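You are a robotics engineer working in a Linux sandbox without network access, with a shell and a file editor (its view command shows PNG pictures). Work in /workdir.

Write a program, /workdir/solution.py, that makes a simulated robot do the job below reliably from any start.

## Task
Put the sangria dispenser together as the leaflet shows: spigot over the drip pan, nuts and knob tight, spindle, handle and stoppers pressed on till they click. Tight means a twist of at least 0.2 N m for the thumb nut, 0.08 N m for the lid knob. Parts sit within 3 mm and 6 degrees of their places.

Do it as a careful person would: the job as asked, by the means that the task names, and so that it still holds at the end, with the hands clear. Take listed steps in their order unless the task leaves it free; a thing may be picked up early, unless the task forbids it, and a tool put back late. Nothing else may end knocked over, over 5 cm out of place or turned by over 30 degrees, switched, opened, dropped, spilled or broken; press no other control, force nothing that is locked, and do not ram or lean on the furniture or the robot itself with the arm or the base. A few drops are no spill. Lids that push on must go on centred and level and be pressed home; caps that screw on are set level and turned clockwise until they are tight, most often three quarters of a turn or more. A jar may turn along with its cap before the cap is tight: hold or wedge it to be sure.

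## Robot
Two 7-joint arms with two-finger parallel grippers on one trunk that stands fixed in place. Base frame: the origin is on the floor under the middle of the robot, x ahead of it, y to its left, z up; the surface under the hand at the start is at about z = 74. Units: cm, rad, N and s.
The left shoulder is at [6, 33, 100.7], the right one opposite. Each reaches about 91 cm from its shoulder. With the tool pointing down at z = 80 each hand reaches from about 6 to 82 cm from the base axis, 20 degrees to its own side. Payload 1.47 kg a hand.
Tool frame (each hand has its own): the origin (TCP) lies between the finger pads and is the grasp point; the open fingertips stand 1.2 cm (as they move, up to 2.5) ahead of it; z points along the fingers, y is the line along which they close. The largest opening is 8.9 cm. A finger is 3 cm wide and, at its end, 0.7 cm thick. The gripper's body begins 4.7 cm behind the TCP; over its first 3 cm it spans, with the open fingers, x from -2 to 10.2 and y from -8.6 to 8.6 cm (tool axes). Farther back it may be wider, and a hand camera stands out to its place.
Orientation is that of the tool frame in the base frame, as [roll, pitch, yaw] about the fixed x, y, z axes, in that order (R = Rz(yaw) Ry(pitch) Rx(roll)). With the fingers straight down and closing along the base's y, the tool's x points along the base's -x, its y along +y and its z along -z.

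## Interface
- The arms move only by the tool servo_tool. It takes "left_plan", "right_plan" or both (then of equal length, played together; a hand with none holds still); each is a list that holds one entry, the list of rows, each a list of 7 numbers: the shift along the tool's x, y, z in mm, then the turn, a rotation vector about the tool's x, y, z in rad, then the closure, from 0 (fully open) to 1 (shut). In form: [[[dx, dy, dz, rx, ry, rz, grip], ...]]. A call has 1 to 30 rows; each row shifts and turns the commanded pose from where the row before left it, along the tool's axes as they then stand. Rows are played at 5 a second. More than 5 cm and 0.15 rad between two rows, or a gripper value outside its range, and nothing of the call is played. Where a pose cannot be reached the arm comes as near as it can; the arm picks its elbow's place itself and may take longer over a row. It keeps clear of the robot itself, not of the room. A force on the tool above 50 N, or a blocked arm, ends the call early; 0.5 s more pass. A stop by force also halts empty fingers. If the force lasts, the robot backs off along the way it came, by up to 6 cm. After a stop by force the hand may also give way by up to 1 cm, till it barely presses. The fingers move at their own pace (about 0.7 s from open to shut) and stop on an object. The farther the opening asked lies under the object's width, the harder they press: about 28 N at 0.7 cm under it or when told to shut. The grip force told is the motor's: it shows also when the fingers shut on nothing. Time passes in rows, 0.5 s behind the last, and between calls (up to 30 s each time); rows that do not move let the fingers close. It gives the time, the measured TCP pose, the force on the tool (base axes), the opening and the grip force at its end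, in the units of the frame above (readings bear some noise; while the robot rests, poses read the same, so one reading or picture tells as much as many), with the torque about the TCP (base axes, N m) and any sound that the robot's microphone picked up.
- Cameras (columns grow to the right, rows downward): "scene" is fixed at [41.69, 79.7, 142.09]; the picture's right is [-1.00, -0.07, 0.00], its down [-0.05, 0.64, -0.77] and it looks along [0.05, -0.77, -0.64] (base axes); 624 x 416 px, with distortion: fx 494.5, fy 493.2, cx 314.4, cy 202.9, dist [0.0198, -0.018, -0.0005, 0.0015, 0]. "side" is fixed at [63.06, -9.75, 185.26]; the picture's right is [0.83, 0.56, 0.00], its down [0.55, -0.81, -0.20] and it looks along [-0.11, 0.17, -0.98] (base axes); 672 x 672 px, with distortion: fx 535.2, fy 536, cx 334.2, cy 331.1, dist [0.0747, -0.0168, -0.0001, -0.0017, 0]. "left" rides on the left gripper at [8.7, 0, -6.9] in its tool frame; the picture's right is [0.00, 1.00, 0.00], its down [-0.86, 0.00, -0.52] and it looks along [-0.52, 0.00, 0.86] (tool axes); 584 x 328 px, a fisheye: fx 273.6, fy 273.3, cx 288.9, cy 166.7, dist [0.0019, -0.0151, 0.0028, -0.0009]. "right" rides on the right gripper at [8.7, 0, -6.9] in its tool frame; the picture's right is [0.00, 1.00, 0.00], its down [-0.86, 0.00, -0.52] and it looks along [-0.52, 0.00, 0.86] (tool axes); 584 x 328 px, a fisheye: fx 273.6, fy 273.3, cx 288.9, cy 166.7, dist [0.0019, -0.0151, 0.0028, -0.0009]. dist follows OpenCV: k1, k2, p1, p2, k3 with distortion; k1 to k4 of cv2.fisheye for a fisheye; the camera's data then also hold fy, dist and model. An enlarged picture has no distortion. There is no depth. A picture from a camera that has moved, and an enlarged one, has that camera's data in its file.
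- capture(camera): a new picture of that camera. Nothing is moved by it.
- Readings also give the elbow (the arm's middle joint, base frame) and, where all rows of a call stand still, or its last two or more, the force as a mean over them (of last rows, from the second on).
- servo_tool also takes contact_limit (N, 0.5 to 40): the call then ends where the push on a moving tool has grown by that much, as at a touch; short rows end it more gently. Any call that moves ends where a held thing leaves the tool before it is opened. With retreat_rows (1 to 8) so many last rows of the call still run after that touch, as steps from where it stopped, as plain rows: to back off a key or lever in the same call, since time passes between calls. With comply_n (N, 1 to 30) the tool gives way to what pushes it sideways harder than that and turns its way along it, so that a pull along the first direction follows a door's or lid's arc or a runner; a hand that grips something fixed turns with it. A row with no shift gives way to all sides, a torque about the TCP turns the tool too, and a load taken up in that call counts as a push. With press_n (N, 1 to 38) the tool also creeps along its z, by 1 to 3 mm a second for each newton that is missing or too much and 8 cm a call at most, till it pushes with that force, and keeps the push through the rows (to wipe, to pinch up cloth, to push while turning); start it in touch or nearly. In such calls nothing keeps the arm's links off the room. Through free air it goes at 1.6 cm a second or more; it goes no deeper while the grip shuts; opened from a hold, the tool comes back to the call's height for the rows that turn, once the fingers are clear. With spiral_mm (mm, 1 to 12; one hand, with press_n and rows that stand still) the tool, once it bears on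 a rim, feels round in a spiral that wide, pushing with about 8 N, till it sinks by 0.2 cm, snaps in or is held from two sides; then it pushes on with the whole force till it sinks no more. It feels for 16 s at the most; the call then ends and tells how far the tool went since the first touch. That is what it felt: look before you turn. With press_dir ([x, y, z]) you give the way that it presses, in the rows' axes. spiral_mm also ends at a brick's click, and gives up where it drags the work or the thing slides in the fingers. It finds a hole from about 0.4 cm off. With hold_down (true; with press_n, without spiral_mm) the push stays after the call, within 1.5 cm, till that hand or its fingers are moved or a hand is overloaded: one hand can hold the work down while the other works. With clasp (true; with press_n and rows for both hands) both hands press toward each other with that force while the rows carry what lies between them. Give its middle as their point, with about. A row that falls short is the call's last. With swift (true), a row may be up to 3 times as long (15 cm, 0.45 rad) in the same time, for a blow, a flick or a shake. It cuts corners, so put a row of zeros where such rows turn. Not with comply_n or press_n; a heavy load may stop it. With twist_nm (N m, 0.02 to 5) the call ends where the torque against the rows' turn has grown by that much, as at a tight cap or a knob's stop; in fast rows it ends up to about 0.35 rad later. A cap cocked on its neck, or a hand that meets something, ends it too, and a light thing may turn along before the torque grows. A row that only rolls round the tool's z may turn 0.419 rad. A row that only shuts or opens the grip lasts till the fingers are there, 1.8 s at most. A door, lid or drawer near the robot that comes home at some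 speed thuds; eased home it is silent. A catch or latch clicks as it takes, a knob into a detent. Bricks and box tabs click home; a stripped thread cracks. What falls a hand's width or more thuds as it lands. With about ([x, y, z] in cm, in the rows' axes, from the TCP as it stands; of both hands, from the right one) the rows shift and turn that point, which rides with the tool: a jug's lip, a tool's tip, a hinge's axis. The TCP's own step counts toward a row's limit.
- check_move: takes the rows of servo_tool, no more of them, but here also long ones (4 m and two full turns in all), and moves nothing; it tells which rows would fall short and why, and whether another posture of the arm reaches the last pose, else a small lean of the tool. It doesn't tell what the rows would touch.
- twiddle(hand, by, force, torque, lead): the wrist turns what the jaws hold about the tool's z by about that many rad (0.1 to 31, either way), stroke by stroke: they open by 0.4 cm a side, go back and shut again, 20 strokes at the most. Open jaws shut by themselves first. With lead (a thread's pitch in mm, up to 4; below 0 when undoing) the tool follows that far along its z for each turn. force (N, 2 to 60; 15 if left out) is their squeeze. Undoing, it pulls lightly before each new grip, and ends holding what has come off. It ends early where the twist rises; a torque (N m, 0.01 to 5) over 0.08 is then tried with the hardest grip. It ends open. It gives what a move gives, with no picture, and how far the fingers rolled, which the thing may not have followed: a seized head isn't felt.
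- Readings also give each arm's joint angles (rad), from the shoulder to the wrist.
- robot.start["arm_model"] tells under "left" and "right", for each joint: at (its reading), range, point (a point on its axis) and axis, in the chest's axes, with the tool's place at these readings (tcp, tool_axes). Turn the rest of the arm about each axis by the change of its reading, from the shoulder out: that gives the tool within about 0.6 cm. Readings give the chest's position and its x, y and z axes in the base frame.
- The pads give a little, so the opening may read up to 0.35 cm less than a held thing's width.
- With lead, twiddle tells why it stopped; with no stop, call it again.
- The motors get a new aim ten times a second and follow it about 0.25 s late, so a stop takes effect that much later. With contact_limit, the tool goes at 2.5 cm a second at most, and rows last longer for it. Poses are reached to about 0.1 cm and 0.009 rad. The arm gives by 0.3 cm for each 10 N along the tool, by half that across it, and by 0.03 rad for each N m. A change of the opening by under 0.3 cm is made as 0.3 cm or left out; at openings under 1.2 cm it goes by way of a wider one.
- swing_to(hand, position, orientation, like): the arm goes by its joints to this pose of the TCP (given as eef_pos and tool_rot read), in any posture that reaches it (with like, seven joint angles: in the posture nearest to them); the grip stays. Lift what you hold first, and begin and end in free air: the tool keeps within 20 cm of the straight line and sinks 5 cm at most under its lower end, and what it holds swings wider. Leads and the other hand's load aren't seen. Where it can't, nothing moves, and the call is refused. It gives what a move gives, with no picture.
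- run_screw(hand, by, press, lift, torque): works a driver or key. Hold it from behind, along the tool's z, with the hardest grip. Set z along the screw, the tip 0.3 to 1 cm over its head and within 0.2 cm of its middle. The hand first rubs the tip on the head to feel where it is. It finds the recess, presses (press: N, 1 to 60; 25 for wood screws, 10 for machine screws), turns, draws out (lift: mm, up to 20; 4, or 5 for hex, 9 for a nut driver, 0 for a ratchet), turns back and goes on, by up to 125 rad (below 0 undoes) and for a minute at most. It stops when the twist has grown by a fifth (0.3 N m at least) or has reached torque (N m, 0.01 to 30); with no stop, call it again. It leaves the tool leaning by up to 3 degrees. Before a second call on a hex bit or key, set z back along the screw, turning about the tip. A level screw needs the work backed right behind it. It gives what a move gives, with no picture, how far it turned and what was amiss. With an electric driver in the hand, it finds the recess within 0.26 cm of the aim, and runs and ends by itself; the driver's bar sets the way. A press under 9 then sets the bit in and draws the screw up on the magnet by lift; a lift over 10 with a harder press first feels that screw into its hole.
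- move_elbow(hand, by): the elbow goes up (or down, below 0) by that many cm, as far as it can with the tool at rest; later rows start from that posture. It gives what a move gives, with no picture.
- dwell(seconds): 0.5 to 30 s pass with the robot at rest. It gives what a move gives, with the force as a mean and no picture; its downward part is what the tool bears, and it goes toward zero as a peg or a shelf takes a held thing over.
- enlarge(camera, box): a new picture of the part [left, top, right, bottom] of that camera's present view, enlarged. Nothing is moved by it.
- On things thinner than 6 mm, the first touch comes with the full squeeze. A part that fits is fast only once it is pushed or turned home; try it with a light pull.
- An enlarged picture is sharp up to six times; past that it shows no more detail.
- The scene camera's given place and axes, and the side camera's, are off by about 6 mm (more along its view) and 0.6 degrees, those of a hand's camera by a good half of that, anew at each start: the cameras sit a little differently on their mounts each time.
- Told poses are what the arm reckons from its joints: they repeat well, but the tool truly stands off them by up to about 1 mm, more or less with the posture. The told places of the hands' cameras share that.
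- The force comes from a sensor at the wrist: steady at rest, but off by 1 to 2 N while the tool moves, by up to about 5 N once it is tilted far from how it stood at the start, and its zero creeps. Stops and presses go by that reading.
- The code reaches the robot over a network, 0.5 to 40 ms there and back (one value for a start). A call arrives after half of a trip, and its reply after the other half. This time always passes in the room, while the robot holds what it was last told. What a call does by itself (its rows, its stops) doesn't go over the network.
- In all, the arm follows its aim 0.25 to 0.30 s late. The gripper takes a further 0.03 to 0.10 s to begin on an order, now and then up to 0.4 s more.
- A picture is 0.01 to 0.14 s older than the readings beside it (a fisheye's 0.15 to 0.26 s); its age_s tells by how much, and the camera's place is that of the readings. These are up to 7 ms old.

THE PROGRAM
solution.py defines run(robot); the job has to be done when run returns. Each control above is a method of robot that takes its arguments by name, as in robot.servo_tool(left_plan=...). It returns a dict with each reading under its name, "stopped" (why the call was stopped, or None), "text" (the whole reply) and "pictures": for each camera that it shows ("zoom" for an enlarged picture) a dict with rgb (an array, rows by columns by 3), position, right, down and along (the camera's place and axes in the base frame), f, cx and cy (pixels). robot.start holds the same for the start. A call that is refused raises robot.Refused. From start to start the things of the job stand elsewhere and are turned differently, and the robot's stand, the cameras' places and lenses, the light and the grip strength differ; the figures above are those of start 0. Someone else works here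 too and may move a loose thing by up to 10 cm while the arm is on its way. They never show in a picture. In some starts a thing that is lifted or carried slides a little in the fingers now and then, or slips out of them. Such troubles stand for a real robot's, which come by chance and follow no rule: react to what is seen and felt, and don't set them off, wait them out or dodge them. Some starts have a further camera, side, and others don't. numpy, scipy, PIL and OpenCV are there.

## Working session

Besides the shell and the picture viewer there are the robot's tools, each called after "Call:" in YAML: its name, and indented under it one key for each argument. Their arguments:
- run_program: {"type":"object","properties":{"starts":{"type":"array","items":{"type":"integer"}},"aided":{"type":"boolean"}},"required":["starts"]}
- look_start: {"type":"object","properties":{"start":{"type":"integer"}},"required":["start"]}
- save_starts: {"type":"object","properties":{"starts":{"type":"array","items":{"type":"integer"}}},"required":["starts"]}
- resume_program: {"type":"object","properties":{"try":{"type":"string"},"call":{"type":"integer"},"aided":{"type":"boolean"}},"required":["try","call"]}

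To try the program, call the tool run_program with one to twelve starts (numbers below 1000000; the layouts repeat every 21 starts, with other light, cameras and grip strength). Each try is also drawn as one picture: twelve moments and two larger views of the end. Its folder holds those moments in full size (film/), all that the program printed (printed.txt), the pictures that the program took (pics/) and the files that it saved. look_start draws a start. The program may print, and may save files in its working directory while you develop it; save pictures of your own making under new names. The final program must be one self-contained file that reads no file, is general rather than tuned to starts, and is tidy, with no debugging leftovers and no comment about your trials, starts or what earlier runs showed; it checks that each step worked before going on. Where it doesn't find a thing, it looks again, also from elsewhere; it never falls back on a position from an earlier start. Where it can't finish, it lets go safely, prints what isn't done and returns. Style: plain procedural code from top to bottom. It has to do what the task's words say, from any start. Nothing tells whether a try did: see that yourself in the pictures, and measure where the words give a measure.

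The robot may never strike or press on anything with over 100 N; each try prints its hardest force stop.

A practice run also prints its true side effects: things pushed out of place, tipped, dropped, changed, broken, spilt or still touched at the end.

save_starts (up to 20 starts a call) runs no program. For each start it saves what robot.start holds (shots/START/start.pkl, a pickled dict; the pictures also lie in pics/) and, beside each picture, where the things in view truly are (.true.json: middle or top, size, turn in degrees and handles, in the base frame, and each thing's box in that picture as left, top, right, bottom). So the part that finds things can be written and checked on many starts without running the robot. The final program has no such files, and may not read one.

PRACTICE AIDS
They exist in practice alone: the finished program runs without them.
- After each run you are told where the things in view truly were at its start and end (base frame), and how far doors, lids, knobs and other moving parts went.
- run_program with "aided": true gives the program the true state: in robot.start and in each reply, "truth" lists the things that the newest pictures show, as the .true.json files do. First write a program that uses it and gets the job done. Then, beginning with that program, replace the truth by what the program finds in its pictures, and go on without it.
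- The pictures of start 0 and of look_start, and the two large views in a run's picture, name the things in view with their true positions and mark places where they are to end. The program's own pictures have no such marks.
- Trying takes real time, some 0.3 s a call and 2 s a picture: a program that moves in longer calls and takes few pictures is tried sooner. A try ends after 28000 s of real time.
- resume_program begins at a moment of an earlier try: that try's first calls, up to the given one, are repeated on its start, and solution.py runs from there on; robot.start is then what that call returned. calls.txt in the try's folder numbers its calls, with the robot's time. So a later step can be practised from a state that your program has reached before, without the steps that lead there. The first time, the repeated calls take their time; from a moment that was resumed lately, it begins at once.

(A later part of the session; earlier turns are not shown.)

```bash
cd /workdir && cat src/d_vision.py src/e_hand.py
```

```text
# ---------------------------------------------------------------- fitting parts to pictures

def make_view(hand, picture):
    axes = Rotation.from_matrix(np.array([picture[k] for k in ("right", "down", "along")]).T).as_matrix()
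    told = frame(picture["position"])
    told[:3, :3] = axes
    rgb = cv2.GaussianBlur(np.asarray(picture["rgb"], np.float32), (0, 0), 0.8)
    return dict(hand=hand, told=told, rgb=rgb, log=np.log(rgb + 25), f=picture["f"],
                centre=np.array([picture["cx"], picture["cy"]]), blinds=[])


def camera(view):
    mount = state[view["hand"]]["mount"]
    return view["told"] @ frame(mount[:3], mount[3:])


def project(view, points):
    local = apply(inverse(camera(view)), points)
    return local[..., :2] / np.maximum(local[..., 2:], 1e-3) * view["f"] + view["centre"]


def sample(image, pixels):
    pixels = np.asarray(pixels, np.float32)
    return cv2.remap(image, pixels[..., 0], pixels[..., 1], cv2.INTER_LINEAR, borderMode=cv2.BORDER_REPLICATE)


def in_picture(view, pixels, border=4):
    return ((pixels > border) & (pixels < np.array(view["rgb"].shape[1::-1]) - 1 - border)).all(-1)


def in_sight(points, eye, solids):
    """Which points no solid hides from the eye."""
    far = np.linalg.norm(eye - points, axis=1)[:, None]
    steps = np.clip(np.hstack([0 * far + np.linspace(0.35, 5, 32) ** 2, far - np.arange(8, 15, 0.6)]), 0.12, far - 1)
    rays = points[:, None] + unit(eye - points)[:, None] * steps[..., None]
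    return distance(rays, solids, 0.1).min(1) > -0.015


def shown_edges(part, view, others):
    """The edge points of a part that a view can show, with their directions, in the part's frame."""
    eye = camera(view)[:3, 3]
    spacing = 5 * np.linalg.norm(eye - part["pose"][:3, 3]) / view["f"]
    points, ways = edges(part["kind"], apply(inverse(part["pose"]), eye), spacing)
    placed = apply(part["pose"], points)
    seen = in_picture(view, project(view, placed))
    solids = solids_of([part] + others, ["solids"]) + view["blinds"]
    seen[seen] = in_sight(placed[seen], eye, solids)
    return points[seen], ways[seen]


def edge_normals(view, points, ways):
    """Where edge points lie in a view, and the directions across their edges."""
    pixels = project(view, points)
    return pixels, unit(project(view, points + 0.01 * ways) - pixels)[:, ::-1] * [-1, 1]


def edge_profiles(view, pixels, normals, reach):
    """Searches across each edge point: the strength of the edges met, by half pixels, and their exact places."""
    steps = np.arange(-2 * reach - 3, 2 * reach + 4) / 2
    line = pixels[:, None] + steps[:, None] * normals[:, None]
    shade = sum(sample(view["log"], line + k * normals[:, None, ::-1] * [-1, 1]) for k in (-2, 0, 2)) / 3
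    slope = np.linalg.norm(shade[:, 4:] - shade[:, :-4], axis=2) / 2
    before, here, after = slope[:, :-2], slope[:, 1:-1], slope[:, 2:]
    strength = ((here >= before) & (here > after)) * here ** 2 / (here ** 2 + 0.02 ** 2)
    place = steps[3:-3] + 0.25 * np.clip((before - after) / np.minimum(before - 2 * here + after, -1e-6), -1, 1)
    return strength * in_picture(view, line[:, 3:-3], 2), place


def edge_slopes(view, points, normals, pivot):
    """How many pixels edge points move across their edges with a shift and a turn in the pivot's axes."""
    eye = camera(view)
    local = apply(inverse(eye), points)
    pull = np.column_stack([normals, -(normals * local[:, :2]).sum(1) / local[:, 2]]) * view["f"] / local[:, 2:]
    pull = pull @ eye[:3, :3].T @ pivot[:3, :3]
    return np.hstack([pull, np.cross(apply(inverse(pivot), points), pull)])


def fit(part, views, others, spread, pivot=None):
    """The pose in which a part's edges meet those in the views, and the share of them that do.

    spread tells how far the part may be off, as a shift and a turn in the pivot's axes.
    """
    part = dict(part)
    pivot = frame(part["pose"][:3, 3]) if pivot is None else pivot
    spread = np.asarray(spread) + 1e-6
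    total = np.zeros(6)
    random = np.random.default_rng(0)
    for number, scatter in enumerate((1.5, 0.7, 0.3, 0.1, 0, 0, 0)):
        if number % 2 == 0:
            shown = [(view, *shown_edges(part, view, others)) for view in views]
            shown = [entry for entry in shown if len(entry[1])]
            if sum(len(entry[1]) for entry in shown) < 15:
                return part["pose"], 0.0
        placed = [(view, apply(part["pose"], points), ways @ part["pose"][:3, :3].T) for view, points, ways in shown]
        placed = [(view, points, *edge_normals(view, points, ways)) for view, points, ways in placed]
        slopes = np.vstack([edge_slopes(view, points, normals, pivot) for view, points, _, normals in placed])
        trials = random.uniform(-scatter, scatter, (1200 if scatter else 1, 6)) * spread
        trials[0] = 0
        moves = trials @ slopes.T
        reach = int(np.clip(np.percentile(np.abs(moves[:50]), 99), 3, 70))
        profiles = [edge_profiles(view, pixels, normals, reach) for view, _, pixels, normals in placed]
        strength, place = (np.vstack([profile[i] for profile in profiles]) for i in (0, 1))
        rows = np.arange(len(strength))
        if scatter:
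            blur = max(2.0, reach / 5)
            merit = ndimage.gaussian_filter1d(ndimage.maximum_filter1d(strength, int(blur) * 2 + 1), blur / 2)
            merit = merit[rows, np.clip(np.rint(2 * (moves + reach)).astype(int), 0, 4 * reach)].mean(1)
            step = trials[np.argmax(merit - 0.005 * (((total + trials) / spread) ** 2).sum(1))]
        else:
            best = np.argmax(strength * np.exp(-0.5 * (place / 2.5) ** 2), axis=1)
            weight, miss, step = strength[rows, best], place[rows, best], np.zeros(6)
            for _ in range(6):
                trust = weight / (1 + ((miss - slopes @ step) / 1.5) ** 2) ** 2
                step = np.linalg.solve(slopes.T @ (slopes * trust[:, None]) + np.diag(4 / spread ** 2),
                                       slopes.T @ (trust * miss) - 4 * total / spread ** 2)
        total += step
        part["pose"] = pivot @ frame(step[:3], step[3:]) @ inverse(pivot) @ part["pose"]
        pivot = pivot @ frame(step[:3])
    return part["pose"], float(np.mean(weight * np.exp(-0.5 * ((miss - slopes @ step) / 1.2) ** 2)))


def calibrate(hand, base, views):
    """Fits the mount of a hand's camera so that its views of the base agree. Gives how far each is off."""
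    prior = np.diag(np.array([1, 1, 0.1, 0.001, 0.001, 1, 0.4, 0.4, 0.5, 0.007, 0.007, 0.007]) ** -2.0)
    for spread in ([0.5, 0.5, 0.5, 0.004, 0.004, 0.015], [0.2, 0.2, 0.2, 0.005, 0.005, 0.008]):
        pivot, blocks = frame(base["pose"][:3, 3]), []
        for view in views:
            pose, quality = fit(base, [view], [], spread)
            points, ways = shown_edges(base, view, [])
            if quality > 0.45 and len(points) > 150:
                placed = apply(base["pose"], points)
                pixels, normals = edge_normals(view, placed, ways @ base["pose"][:3, :3].T)
                block = np.column_stack([edge_slopes(view, placed, normals, pivot),
                                         -edge_slopes(view, placed, normals, camera(view)),
                                         ((project(view, apply(pose, points)) - pixels) * normals).sum(1)])
                blocks.append(block * np.linalg.norm((view["told"] - pivot)[:3, 3]) / view["f"] / len(points) ** 0.5)
        if len(blocks) < 2:
            return np.ones(1)
        total = np.r_[0, 0, base["pose"][2, 3] - TABLE, rotvec(base["pose"] @ inverse(level(base["pose"]))), state[hand]["mount"]]
        misses = np.zeros(len(blocks))
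        for _ in range(4):
            rows = np.vstack([block / np.hypot(0.02, miss / 3) for block, miss in zip(blocks, misses)])
            step = np.linalg.solve(rows[:, :12].T @ rows[:, :12] + prior, rows[:, :12].T @ rows[:, 12] - prior @ total)
            misses = np.array([np.linalg.norm(block @ np.r_[step, -1]) for block in blocks])
        base["pose"] = pivot @ frame(step[:3], step[3:6]) @ inverse(pivot) @ base["pose"]
        state[hand]["mount"] = (total + step)[6:]
    return misses


# ---------------------------------------------------------------- finding parts on the table

def silhouette(view, solids):
    """Which pixels of a view some solids cover."""
    mask = np.zeros(view["rgb"].shape[:2], np.uint8)
    for pose, shape in solids:
        points = apply(pose, np.vstack(rims(shape)))
        points = points[apply(inverse(camera(view)), points)[:, 2] > 2]
        if len(points) > 2:
            corners = np.clip(project(view, points), -5000, 5000).astype(np.int32)
            cv2.fillConvexPoly(mask, cv2.convexHull(corners), 1)
    return mask


def ramp(value, low, high):
    return np.clip((value - low) / (high - low), 0, 1)


def colour_map(view, colour):
    """How well each pixel has a colour, judged against the table's own in that view."""
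    if "white" not in view:
        top = silhouette(view, solids_of(state["table"], ["marks"])) > silhouette(view, view["blinds"])
        pixels = view["rgb"][top] if top.sum() > 1000 else view["rgb"].reshape(-1, 3)
        view["white"] = np.median(pixels[pixels.sum(1) >= np.median(pixels.sum(1))], axis=0)
    red, green, blue = np.moveaxis(np.log((view["rgb"] + 6) / (view["white"] + 6)), -1, 0)
    warm, yellow, light = red - green, green - blue, (red + green + blue) / 3
    plain = ramp(np.hypot(warm, yellow), 0.4, 0.2)
    return np.float32({
        "wood": lambda: ramp(warm, 0.2, 0.35) * ramp(yellow - 0.3 * warm, -0.05, 0.1) * ramp(yellow - warm, 0.5, 0.25),
        "brass": lambda: np.maximum(ramp(yellow - np.maximum(warm, 0), 0.1, 0.35), 0.8 * ramp(light, 0.1, 0.3)),
        "red": lambda: ramp(warm, 0.3, 0.5) * ramp(yellow - 0.3 * warm, 0.05, -0.1),
        "blue": lambda: ramp(blue - red, 0.4, 0.7),
        "black": lambda: plain * ramp(light, -0.55, -0.9),
        "grey": lambda: plain * ramp(light, -0.25, -0.45),
        "steel": lambda: plain,
    }[colour]())


def plan_view(views, height, grid, colour):
    """The views' mean edge directions and colour on a level plane, where no known part hides it."""
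    coarse = grid.shape[1::-1]
    if grid[1, 0, 0] - grid[0, 0, 0] > 0.2:
        grid = cv2.resize(grid, None, fx=2, fy=2)
    total = np.zeros((*grid.shape[:2], 3), np.float32)
    count = np.zeros(grid.shape[:2], np.float32)
    for view in views:
        pixels = project(view, np.dstack([grid, np.full(grid.shape[:2], TABLE + height)]))
        free = in_picture(view, pixels) * (1 - sample(view["known"], pixels))
        shade = sample(view["log"], pixels)
        dx, dy = cv2.Sobel(shade, -1, 0, 1) / 8, cv2.Sobel(shade, -1, 1, 0) / 8
        xx, yy, xy = (cv2.transform(product, np.ones((1, 3))) for product in (dx * dx, dy * dy, dx * dy))
        energy = xx + yy + 0.03 ** 2
        tint = sample(view["tint"], pixels) if colour else 0 * xx
        total += np.dstack([(xx - yy) / energy, 2 * xy / energy, tint]) * free[..., None]
        count += free
    return cv2.resize(total / (count[..., None] + 0.2), coarse, interpolation=cv2.INTER_AREA)


def candidates(kind, rest, views, area, count):
    """The likeliest places of a part that rests in a given way, best first, within an area (x0, x1, y0, y1)."""
    shape = KINDS[kind]
    points, ways = edges(kind, apply(inverse(rest), [0, 0.01, 1000]), 0.1)
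    points, ways = apply(rest, points), ways @ rest[:3, :3].T
    solids = solids_of([new_part(kind, rest)], ["solids"])
    keep = in_sight(points, np.array([0, 0, 1000]), solids) & (np.abs(ways[:, 2]) < 0.95)
    keep &= (points[:, 2] > 0.5) | (points[:, 2].max() < 0.5)
    points, ways = points[keep], ways[keep]
    size = np.hypot(points[:, 0], points[:, 1]).max()
    pitch = 0.15 if size < 8 else 0.3 if size < 40 else 0.6
    half = int(size / pitch) + 6
    grid = np.dstack(np.meshgrid(np.arange(area[0] - size, area[1] + size, pitch),
                                 np.arange(area[2] - size, area[3] + size, pitch), indexing="ij"))
    for view in views:
        view["tint"] = shape["colour"] and colour_map(view, shape["colour"])
    layer = np.rint(points[:, 2] / 1.5)
    layers = [k for k in np.unique(layer) if np.mean(layer == k) > 0.025]
    maps = {k: plan_view(views, np.median(points[layer == k, 2]), grid, shape["colour"]) for k in layers}
    main = max(layers, key=lambda k: np.sum(layer == k))
    cells = np.dstack(np.meshgrid(*[np.arange(-half, half + 1) * pitch] * 2, indexing="ij"))
    cells = np.dstack([cells, np.full(cells.shape[:2], np.median(points[layer == main, 2]) - 0.15)])
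    inside = np.float32(distance(cells, solids) < 0)
    span = 2 * np.pi / (shape["fold"] or 1) if shape["fold"] or abs(rest[2, 2]) < 0.9 else 1e-3
    yaws = np.arange(-span / 2, span / 2, min(0.2, 3.5 * pitch / size))
    yaws = yaws[np.abs(yaws) < shape.get("sway", 4)]
    best, best_yaw = np.full(grid.shape[:2], -9.0), np.zeros(grid.shape[:2])
    for yaw in yaws:
        cell = np.rint(apply(spin(yaw), points)[:, :2] / pitch).astype(int) + half
        twice = 2 * (np.arctan2(ways[:, 1], ways[:, 0]) + yaw)
        score = 0
        for k in layers:
            for channel, value in enumerate((-np.cos(twice), -np.sin(twice))):
                kernel = np.zeros_like(inside)
                np.add.at(kernel, tuple(cell[layer == k].T), value[layer == k] / len(points))
                score = score + cv2.filter2D(maps[k][..., channel], -1, kernel, borderType=cv2.BORDER_CONSTANT)
        if shape["colour"]:
            kernel = cv2.warpAffine(inside, cv2.getRotationMatrix2D((half, half), np.degrees(yaw), 1), inside.shape)
            score = score * cv2.filter2D(maps[main][..., 2], -1, kernel / kernel.sum(), borderType=cv2.BORDER_CONSTANT)
        best_yaw[score > best], best = yaw, np.maximum(best, score)
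    best *= ((grid >= area[0::2]) & (grid <= area[1::2])).all(2)
    peaks = np.argwhere((best == ndimage.maximum_filter(best, int(1.5 / pitch))) & (best > 0.05))
    peaks = sorted(map(tuple, peaks), key=lambda cell: -best[cell])[:count]
    return [(best[cell], frame((*grid[cell], TABLE), (0, 0, best_yaw[cell])) @ rest) for cell in peaks]


def paint_known(views, parts):
    """Marks in each view what the fingers and the known parts cover."""
    solids = solids_of(parts, ["solids"])
    solids += [(part["pose"], disc(0, 2, 5.5)) for part in parts if part["kind"] == "jar"]
    for view in views:
        view["known"] = np.float32(cv2.dilate(silhouette(view, solids + view["blinds"]), np.ones((5, 5), np.uint8)))


def overlaps(part, others):
    """Whether a part would stand inside another one."""
    points = np.vstack([apply(pose, (np.vstack(rims(shape))[::4] + [shape[0], shape[1], (shape[2] + shape[3]) / 2]) / 2)
                        for pose, shape in solids_of([part])])
    filled = [(pose, [*shape[:7], 0, 0]) for pose, shape in solids_of(others)]
    return distance(points, filled).min() < 0


def loose_spread(kind, pose, reach):
    """How a part that lies on the table may be off: in x and y, and in its yaw unless it is round."""
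    turn = 0 if KINDS[kind]["fold"] == 0 and abs(pose[2, 2]) > 0.9 else reach / np.ptp(
        edges(kind, np.array([0, 99.0, 0]), 1)[0], axis=0).max()
    return np.array([reach, reach, 0, 0, 0, turn])


def search(kind, views, others, area, rests=None):
    """The best matches of a kind of part in some views: a list of (merit, pose), best first."""
    paint_known(views, others)
    found = []
    for rest in rests or KINDS[kind].get("rests", [STANDING])[:1]:
        for score, pose in candidates(kind, rest, views, area, 6):
            if found and score < 0.5 * max(f[2] for f in found):
                break
            pose, quality = fit(new_part(kind, pose), views, others, loose_spread(kind, pose, 0.4))
            if kind == "table" or not overlaps(new_part(kind, pose), others):
                found.append((np.sqrt(score * quality), pose, score, quality))
    return sorted(found, key=lambda f: -f[0])


# ---------------------------------------------------------------- the robot's shape

CAMERA = frame((8.72, 0, -6.91), (0, -0.543, 0)) @ spin(np.pi / 2)


def tip(width):
    """How far the fingertips stand ahead of the TCP at an opening."""
    return np.sqrt(5.5 ** 2 - (width / 2 - 0.9) ** 2) - 3.0


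def finger_solids(tool, width):
    end = tip(width)
    return [(tool, shape) for side in (-1, 1) for shape in (
        slab(end - 3.9, end + 0.05, 1.6, 0.4, y=side * (width / 2 + 0.42)),
        slab(end - 7, end - 0.8, 1.1, 0.8, y=side * (width / 2 + 0.85)),
        slab(end - 9, end - 3.8, 1.2, 2.0, y=side * (width / 2 + 2.2)))]


def finger_balls(width):
    """Balls (x, y, z, radius) that fill the fingers, in the tool's frame."""
    y, z = width / 2, tip(width)
    one = [(x, y + 0.35, z - 0.35, 0.35) for x in (-1.15, -0.4, 0.4, 1.15)]
    one += [(x, y + out, z, 0) for x in (-1.5, 1.5) for out in (0, 0.7)]
    one += [(x, y + 0.65, z - back, 0.65) for x in (-0.85, 0.85) for back in (1.4, 2.4, 3.4)]
    return np.vstack([one, np.multiply(one, [1, -1, 1, 1])])


def body_balls(width):
    """Balls that fill the knuckles, the gripper's body and its camera."""
    y, z = width / 2, tip(width)
    one = [(0, y + 1.3, z - 4.8, 1.35), (0, y + 2.6, z - 6.1, 1.5), (0, min(y + 3.7, 7.1), -5.6, 1.7),
           (0, 4.4, -8.3, 2.0), (0.4, 2.5, -7.2, 2.7), (0, 1.8, -11, 3.5)]
    middle = [(0.4, 0, -7.2, 2.7), (0, 0, -15, 4.3), (0, 0, -19.5, 4.8), (0, 0, -24.7, 5.5), (-4, 0, -9.8, 2.2),
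              (-4, 0, -11.3, 2.2), (9.4, 0, -8.1, 2.7), (6.5, 0, -10.2, 1.9), (4.2, 0, -11.8, 1.9)]
    return np.vstack([one, np.multiply(one, [1, -1, 1, 1]), middle])


def placed_balls(poses, balls):
    centres = apply(poses, balls[:, :3])
    return np.concatenate([centres, np.broadcast_to(balls[:, 3:], (*centres.shape[:-1], 1))], -1)


def arm_balls(hand, joints):
    """Balls around the forearm and the elbow, in the base frame, wide enough for the elbow's own sway."""
    arm = state[hand]
    back = unit(arm["axes"][4] * ((arm["points"][3] - arm["points"][4]) @ arm["axes"][4]))
    balls = [(*(arm["points"][4] + length * back), 6.5 + length / 12) for length in (0, 7, 14, 21, 28)]
    return placed_balls(links(hand, joints)[0][..., 3, :, :], np.array(balls + [(*arm["points"][3], 10)]))


def shoulder_balls(hand, joints):
    """Balls around an arm's column and upper arm."""
    shoulder, elbow = state[hand]["points"][0], arm_balls(hand, joints)[-1, :3]
    return at_height(np.vstack([np.linspace(shoulder - 20 * UP, shoulder, 3), np.linspace(shoulder, elbow, 4)]), 11)


def part_points(parts):
    """Points all over some parts, in the base frame."""
    points = []
    for pose, shape in solids_of(parts):
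        low, high = rims(shape)
        for share in np.linspace(0, 1, 2 + int((shape[3] - shape[2]) / 2.5)):
            loop = low + share * (high - low)
            points.append(apply(pose, along(np.vstack([loop, loop[:1]]), min(2, shape[4] + 0.3))[0]))
    return np.vstack(points)


def gap(balls, solids, within=3.0):
    """For each set of balls, how far it keeps from the solids, up to within."""
    if not balls.size:
        return np.zeros(balls.shape[:-2])
    reach = within + balls[..., 3].max()
    return np.minimum((distance(balls[..., :3], solids, reach) - balls[..., 3]).min(-1), within)


def gap_between(balls, others):
    """For each set of balls, how far it keeps from other balls."""
    apart = cdist(balls[..., :3].reshape(-1, 3), others[:, :3]) - others[:, 3]
    return (apart.min(1).reshape(balls.shape[:-1]) - balls[..., 3]).min(-1)
```

```bash
cd /workdir && cat src/f_move.py src/g_survey.py
```

```text
# ---------------------------------------------------------------- moving and looking

def call(name, **arguments):
    """Makes a call and keeps its readings. A held part goes along with its hand."""
    reply = getattr(state["robot"], name)(**arguments)
    state["read"].update(reply)
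    trace(name, arguments, reply)  # DEV
    for hand in HANDS:
        held = state[hand]["held"]
        if held:
            move_part(held["part"], tool_pose(hand) @ held["pose"])
            if reading(hand, "width") < max(0.5 * held["width"], held["width"] - 0.8):
                state[hand]["held"], held["part"]["lost"] = None, True
                raise Trouble(f"the {held['part']['kind']} slipped out of the fingers")
    return reply


def reading(hand, name):
    return np.array(state["read"][f"{hand}_{name}"], float)


def tool_pose(hand):
    return frame(reading(hand, "eef_pos"), Rotation.from_euler("xyz", reading(hand, "tool_rot")).as_rotvec())


def other(hand):
    return HANDS[hand == "left"]


def family(part):
    """A part and all that is mounted on it."""
    return [part] + [member for child in state["parts"] if child["on"] is part for member in family(child)]


def without(parts, left_out):
    return [part for part in parts if not any(part is one for one in left_out)]


def move_part(part, pose):
    change = pose @ inverse(part["pose"])
    for member in family(part):
        member["pose"] = change @ member["pose"]


def carried(hand):
    return family(state[hand]["held"]["part"]) if state[hand]["held"] else []


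def known_parts(*left_out):
    return without([part for part in state["parts"] if not part["lost"]], left_out)


def obstacles(*left_out):
    return state["room"] + solids_of(known_parts(*left_out))


def robot_balls(hand, joints, width):
    tools = links(hand, joints)[1]
    return np.concatenate([placed_balls(tools, np.vstack([finger_balls(width), body_balls(width)])),
                           arm_balls(hand, joints)], -2)


def whole_arm(hand, joints):
    """Balls around all of an arm and the trunk, as the other arm has to keep clear of them."""
    trunk = [(0, 0, z, 8) for z in range(90, 150, 10)]
    return np.vstack([robot_balls(hand, joints, reading(hand, "width")) + [0, 0, 0, 1], shoulder_balls(hand, joints), trunk])


def load_balls(hand):
    """Points on what a hand carries, in the tool's frame."""
    points = apply(inverse(tool_pose(hand)), part_points(carried(hand))) if carried(hand) else np.zeros((0, 3))
    return at_height(points, 0)


def clearance(hand, joints, other_arm):
    """How far an arm and its load keep from everything else, in each of many postures."""
    balls = np.concatenate([robot_balls(hand, joints, reading(hand, "width")),
                            placed_balls(links(hand, joints)[1], load_balls(hand))], 1)
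    return np.minimum(gap(balls, obstacles(*carried(hand))), gap_between(balls, other_arm))


def swing(hand, goal):
    """Goes straight to a posture, in as many swings as keep the tool near their chords."""
    start = reading(hand, "joint angles")
    ends = links(hand, np.linspace(start, goal, 3))[1][:, :3, 3]
    sag = ends[:, 2].min() < ends[::2, 2].min() - 3
    for joints in np.linspace(start, goal, 2 + int(sag or np.linalg.norm(ends[1] - ends[::2].mean(0)) > 14))[1:]:
        tool = links(hand, joints)[1]
        try:
            reply = call("swing_to", hand=hand, position=tool[:3, 3].tolist(), like=joints.tolist(),
                         orientation=Rotation.from_matrix(tool[:3, :3]).as_euler("xyz").tolist())
        except state["robot"].Refused:
            log("swing refused", hand, start, joints)  # DEV
            move(hand, *links(hand, np.linspace(reading(hand, "joint angles"), joints, 12))[1][1:])
            continue
        if reply["stopped"]:
            raise Trouble(f"a swing was stopped: {reply['stopped']}")


def route(hand, goal):
    """The quickest clear way to a posture: straight, or by raised postures. None if there is none."""
    start = reading(hand, "joint angles")
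    other_arm = whole_arm(other(hand), reading(other(hand), "joint angles"))
    raising = np.array([0, -1, 0, 0, 0, 1, 0])
    stops = [start, goal] + [end + by * raising for end in (start, goal) for by in (0.1, 0.25, 0.5)]
    stops += [np.r_[end[0], state[hand]["home"][1:6], end[6]] for end in (start, goal)]
    room = clearance(hand, np.array(stops), other_arm)
    ways = [[0, *a, *b, 1] for a in ([], [2], [3], [4], [8]) for b in ([], [5], [6], [7], [9])]
    ways.sort(key=lambda way: sum(0.7 + np.abs(stops[a] - stops[b]).max() for a, b in zip(way, way[1:])))
    clear = {}
    for way in ways:
        for a, b in zip(way, way[1:]):
            if (a, b) not in clear:
                steps = np.linspace(stops[a], stops[b], 3 + int(np.abs(stops[a] - stops[b]).max() / 0.025))
                tools = links(hand, steps)[1][:, :3, 3]
                needed = np.full(len(steps), 2.5)
                for end in {a, b} & {0, 1}:
                    apart = np.linalg.norm(tools - links(hand, stops[end])[1][:3, 3], axis=1)
                    needed = np.minimum(needed, min(room[end] - 0.2, 1.5) + 0.15 * apart)
                clear[a, b] = (clearance(hand, steps, other_arm) > needed).all()
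            if not clear[a, b]:
                break
        else:
            return [stops[i] for i in way[1:]]
    return None


def travel(hand, goal, alone=True):
    """Takes an arm through free air to a posture, the other arm out of its way first."""
    if alone:
        park(other(hand))
    if np.abs(goal - reading(hand, "joint angles")).max() < 0.01:
        return
    stops = route(hand, goal)
    if stops is None:
        raise Trouble(f"the {hand} arm has no clear way")
    for joints in stops:
        swing(hand, joints)


def park(hand):
    if np.linalg.norm((tool_pose(hand) - links(hand, state[hand]["home"])[1])[:3, 3]) > 2:
        travel(hand, state[hand]["home"], alone=False)


def play(hand, rows, **options):
    """Plays rows on one hand. Only a stop that the options ask for is no trouble."""
    for first in range(0, len(rows), 30):
        plan = [[*map(float, row), state[hand]["grip"]] for row in rows[first:first + 30]]
        reply = call("servo_tool", **{hand + "_plan": [plan]}, **options)
        if reply["stopped"] and not options:
            raise Trouble(f"a move was stopped: {reply['stopped']}")
        if reply["stopped"]:
            break
    return reply


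def move(hand, *poses, step=4.0, turn=0.14, **options):
    """Takes the tool through some poses on straight lines. Tells whether a touch or a twist ended it."""
    rows, last = [], tool_pose(hand)
    for pose in poses:
        change = inverse(last) @ pose
        shift, swivel = change[:3, 3], rotvec(change)
        count = int(max(np.linalg.norm(shift) / step, np.linalg.norm(swivel) / turn)) + 1
        rows += [np.r_[10 * shift @ frame(turn=swivel * i / count)[:3, :3], swivel] / count for i in range(count)]
        last = pose
    stopped = play(hand, rows, **options)["stopped"]
    if not stopped and not options and np.linalg.norm((tool_pose(hand) - last)[:3, 3]) > 1:
        raise Trouble(f"the {hand} arm fell short")
    return bool(stopped)


def settle(hand, pose):
    """Brings the tool as near to a pose as it gets."""
    for _ in range(3):
        miss = inverse(tool_pose(hand)) @ pose
        if np.linalg.norm(miss[:3, 3]) < 0.04 and np.linalg.norm(rotvec(miss)) < 0.004:
            break
        move(hand, pose)


def set_opening(hand, width):
    state[hand]["grip"] = float(np.clip(1 - width / OPEN, 0, 1))
    play(hand, np.zeros((1, 6)))


def snap(hand, box):
    view = make_view(hand, call("enlarge", camera=hand, box=[int(edge) for edge in box])["pictures"]["zoom"])
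    view["blinds"] = finger_solids(tool_pose(hand), reading(hand, "width"))
    return view


def look(hand, point, radius):
    """An enlarged view of what lies around a point, from where the hand is."""
    call("dwell", seconds=0.5)
    lens = state["robot"].start["pictures"][hand]
    local = apply(inverse(tool_pose(hand) @ CAMERA), point)
    pixel = [lens["cx"], lens["cy"]] + lens["f"] * np.arccos(unit(local)[2]) * unit(local[:2])
    half = int(np.clip(lens["f"] * np.arctan(radius / np.linalg.norm(local)), 50, 150))
    pixel = np.clip(np.rint(pixel), half, np.array(lens["rgb"].shape[1::-1]) - half)
    return snap(hand, np.r_[pixel - half, pixel + half])


def viewpoints(hand, point, far, seen):
    """Postures that have a point in clear sight from so far away, best first, with their costs and tool poses."""
    leans = np.repeat([-0.1, 0.2, 0.45, 0.7, 0.95, 1.2], 16)
    tools = np.array([pointing(i * np.pi / 8, lean) for i, lean in enumerate(leans)])
    sight = (tools @ CAMERA @ frame(turn=(0.2, 0, 0)))[:, :3, 2]
    tools = shifted(tools, point - far * sight - (tools @ CAMERA)[:, :3, 3])
    joints, room = solve(hand, tools)
    solids = solids_of(known_parts(*seen, *carried(hand)))
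    rays = point - sight[:, None] * np.linspace(3, far, 30)[:, None]
    cost = np.arccos(-sight[:, 2]) + 0.08 * np.abs(joints - reading(hand, "joint angles")).max(1)
    cost += 2 * (1 - distance(rays, solids, 2.0).min(1) / 2)
    fits = (room > 0.1) & (clearance(hand, joints, whole_arm(other(hand), state[other(hand)]["home"])) > 2.5)
    return [(cost[i], hand, joints[i], tools[i]) for i in np.argsort(cost) if fits[i]]


def look_around(point, radius, count, hands=HANDS, seen=(), unlike=()):
    """Views of a place from several sides."""
    far = np.clip(18 + 2 * radius, 24, 45)
    options = [option for hand in hands for option in viewpoints(hand, point, far, seen)]
    views = []
    for _ in range(min(count, len(options))):
        taken = [unit(camera(view)[:3, 3] - point) for view in [*unlike, *views]]
        costs = [cost + sum(3 * max(0, 0.6 - np.linalg.norm(unit((tool @ CAMERA)[:3, 3] - point) - way)) for way in taken)
                 + 0.5 * (bool(views) and hand != views[-1]["hand"]) for cost, hand, _, tool in options]
        _, hand, joints, _ = options.pop(int(np.argmin(costs)))
        travel(hand, joints)
        views.append(look(hand, point, radius))
    return views


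# ---------------------------------------------------------------- knowing where things are

LOOSE = ["shelf", "lid", "basket", "leg", "leg", "leg", "leg", "blue stopper", "red stopper", "ice tube", "pan",
         "nut", "nut", "nut", "nut", "knob", "grate", "handle", "jar", "spindle"]


def named(kind):
    return [part for part in state["parts"] if part["kind"] == kind]


def extent(part):
    """The middle of a part and the radius of a ball around it."""
    points = part_points([part])
    middle = (points.min(0) + points.max(0)) / 2
    return middle, np.linalg.norm(points - middle, axis=1).max()


def table_area(point=None, reach=0.0):
    """The table's top, or its part around a point, as (x0, x1, y0, y1)."""
    middle = state["table"][0]["pose"][:2, 3]
    low, high = middle - [31.5, 40.8], middle + [27, 40.8]
    if point is not None:
        low, high = np.clip(point[:2] - reach, low, high - 1), np.clip(point[:2] + reach, low + 1, high)
    return np.array([low[0], high[0], low[1], high[1]])


def overview():
    """Views of the whole table, from high above it."""
    views = []
    for x, lean in ((46, 0.1), (55, 0.6)):
        for hand, y in zip(HANDS, (22, -22)):
            travel(hand, solve(hand, shifted(pointing(0, lean), [x, y, 118]))[0][0], alone=False)
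            call("dwell", seconds=0.5)
            views += [snap(hand, [left, 0, left + 250, 250]) for left in (55, 275)]
    return views


def find_fixture(kind, views, area):
    found = search(kind, views, state["parts"], area)
    if not found:
        raise Trouble(f"the {kind} is not to be seen")
    return new_part(kind, found[0][1])


def survey():
    """Finds the table and the base, fits the cameras' mounts on the base, then finds the loose parts."""
    floor = (np.eye(4), slab(0, TABLE, 300, 300))
    state.update(parts=[], table=[], room=[floor, (np.eye(4), slab(TABLE, TABLE + 17, 300, 300))])
    views = overview()
    state["table"] = [find_fixture("table", views, np.array([40, 85, -25, 25]))]
    table = state["table"][0]["pose"]
    for kind in ("leaflet", "base"):
        state["parts"].append(find_fixture(kind, views, table_area()))
    base = named("base")[0]
    poses = []
    for hand in HANDS:
        views += look_around(base["pose"][:3, 3] + 3 * UP, 12, 4, [hand], [base])
        fitted = dict(base)
        if np.median(calibrate(hand, fitted, [view for view in views if view["hand"] == hand])) > 0.15:
            raise Trouble(f"the {hand} camera's views of the base do not agree")
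        poses.append(fitted["pose"])
        log("calib", hand, fitted["pose"][:3, 3], yaw_of(fitted["pose"]), state[hand]["mount"])  # DEV
    base["pose"] = frame((*np.mean(poses, axis=0)[:2, 3], TABLE), (0, 0, yaw_of(sum(poses))))
    doubtful = []
    for kind in LOOSE:
        found = search(kind, views, known_parts(), table_area())
        part = new_part(kind, found[0][1] if found else np.eye(4))
        part["lost"] = not found or found[0][0] < 0.2
        log("found", kind, [(np.round(f[1][:2, 3], 1).tolist(), round(f[2], 2), round(f[3], 2)) for f in found[:3]])  # DEV
        state["parts"].append(part)
        if part["lost"] or found[0][0] < 0.45 or abs(part["pose"][2, 2]) < 0.9:
            doubtful.append(part)
    state["room"] = [floor, (table, slab(0, 150, 20, 300, x=53))]
    state["room"] += [(table, slab(0, 10, 33, 50, y=side * 97)) for side in (-1, 1)]
    state["views"] = views  # DEV
    for part in doubtful:
        locate(part, views)


def confirm(part, pose, rests):
    """Looks closely at a likely place of a part, and notes the part's pose if it is there."""
    others = known_parts(*family(part))
    middle, radius = extent(new_part(part["kind"], pose))
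    state["parts"].append(new_part(part["kind"], pose))
    try:
        views = look_around(middle, radius + 2.5, 2, seen=state["parts"][-1:])
    finally:
        state["parts"].pop()
    found = search(part["kind"], views, others, table_area(pose[:3, 3], 4), rests) if views else []
    log("confirm", part["kind"], pose[:2, 3], len(views), [(np.round(f[1][:2, 3], 1).tolist(), np.round(f[1][:2, 2], 1).tolist(), round(f[2], 2), round(f[3], 2)) for f in found[:3]])  # DEV
    if found and found[0][0] > 0.3 and found[0][3] > 0.4:
        move_part(part, found[0][1])
        part["lost"] = False
    return not part["lost"]


def locate(part, views=None):
    """Finds a loose part: in the views at hand or around its last place, then anywhere on the table."""
    kind, last = part["kind"], extent(part)[0]
    part["lost"] = True
    rests = KINDS[kind].get("rests", [STANDING])
    tried = []
    for attempt in range(3):
        area = table_area()
        if attempt == 0 and views:
            shown, ways = views, rests[:1]
        elif attempt == 0:
            shown, ways, area = look_around(np.r_[last[:2], TABLE + 2], 16, 2), rests, table_area(last, 16)
        elif attempt == 1:
            shown, ways = overview(), rests
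        else:
            shown = [view for x in np.linspace(*area[:2], 5)[1::2] for y in np.linspace(*area[2:], 7)[1::2]
                     for view in look_around(np.array([x, y, TABLE]), 20, 1)]
        for _, pose, _, _ in search(kind, shown, known_parts(*family(part)), area, ways)[:3] if shown else []:
            if all(np.linalg.norm(pose[:3, 3] - place) > 3 for place in tried):
                if confirm(part, pose, ways):
                    return
                tried.append(pose[:3, 3])
    raise Trouble(f"the {kind} is not to be found")
```

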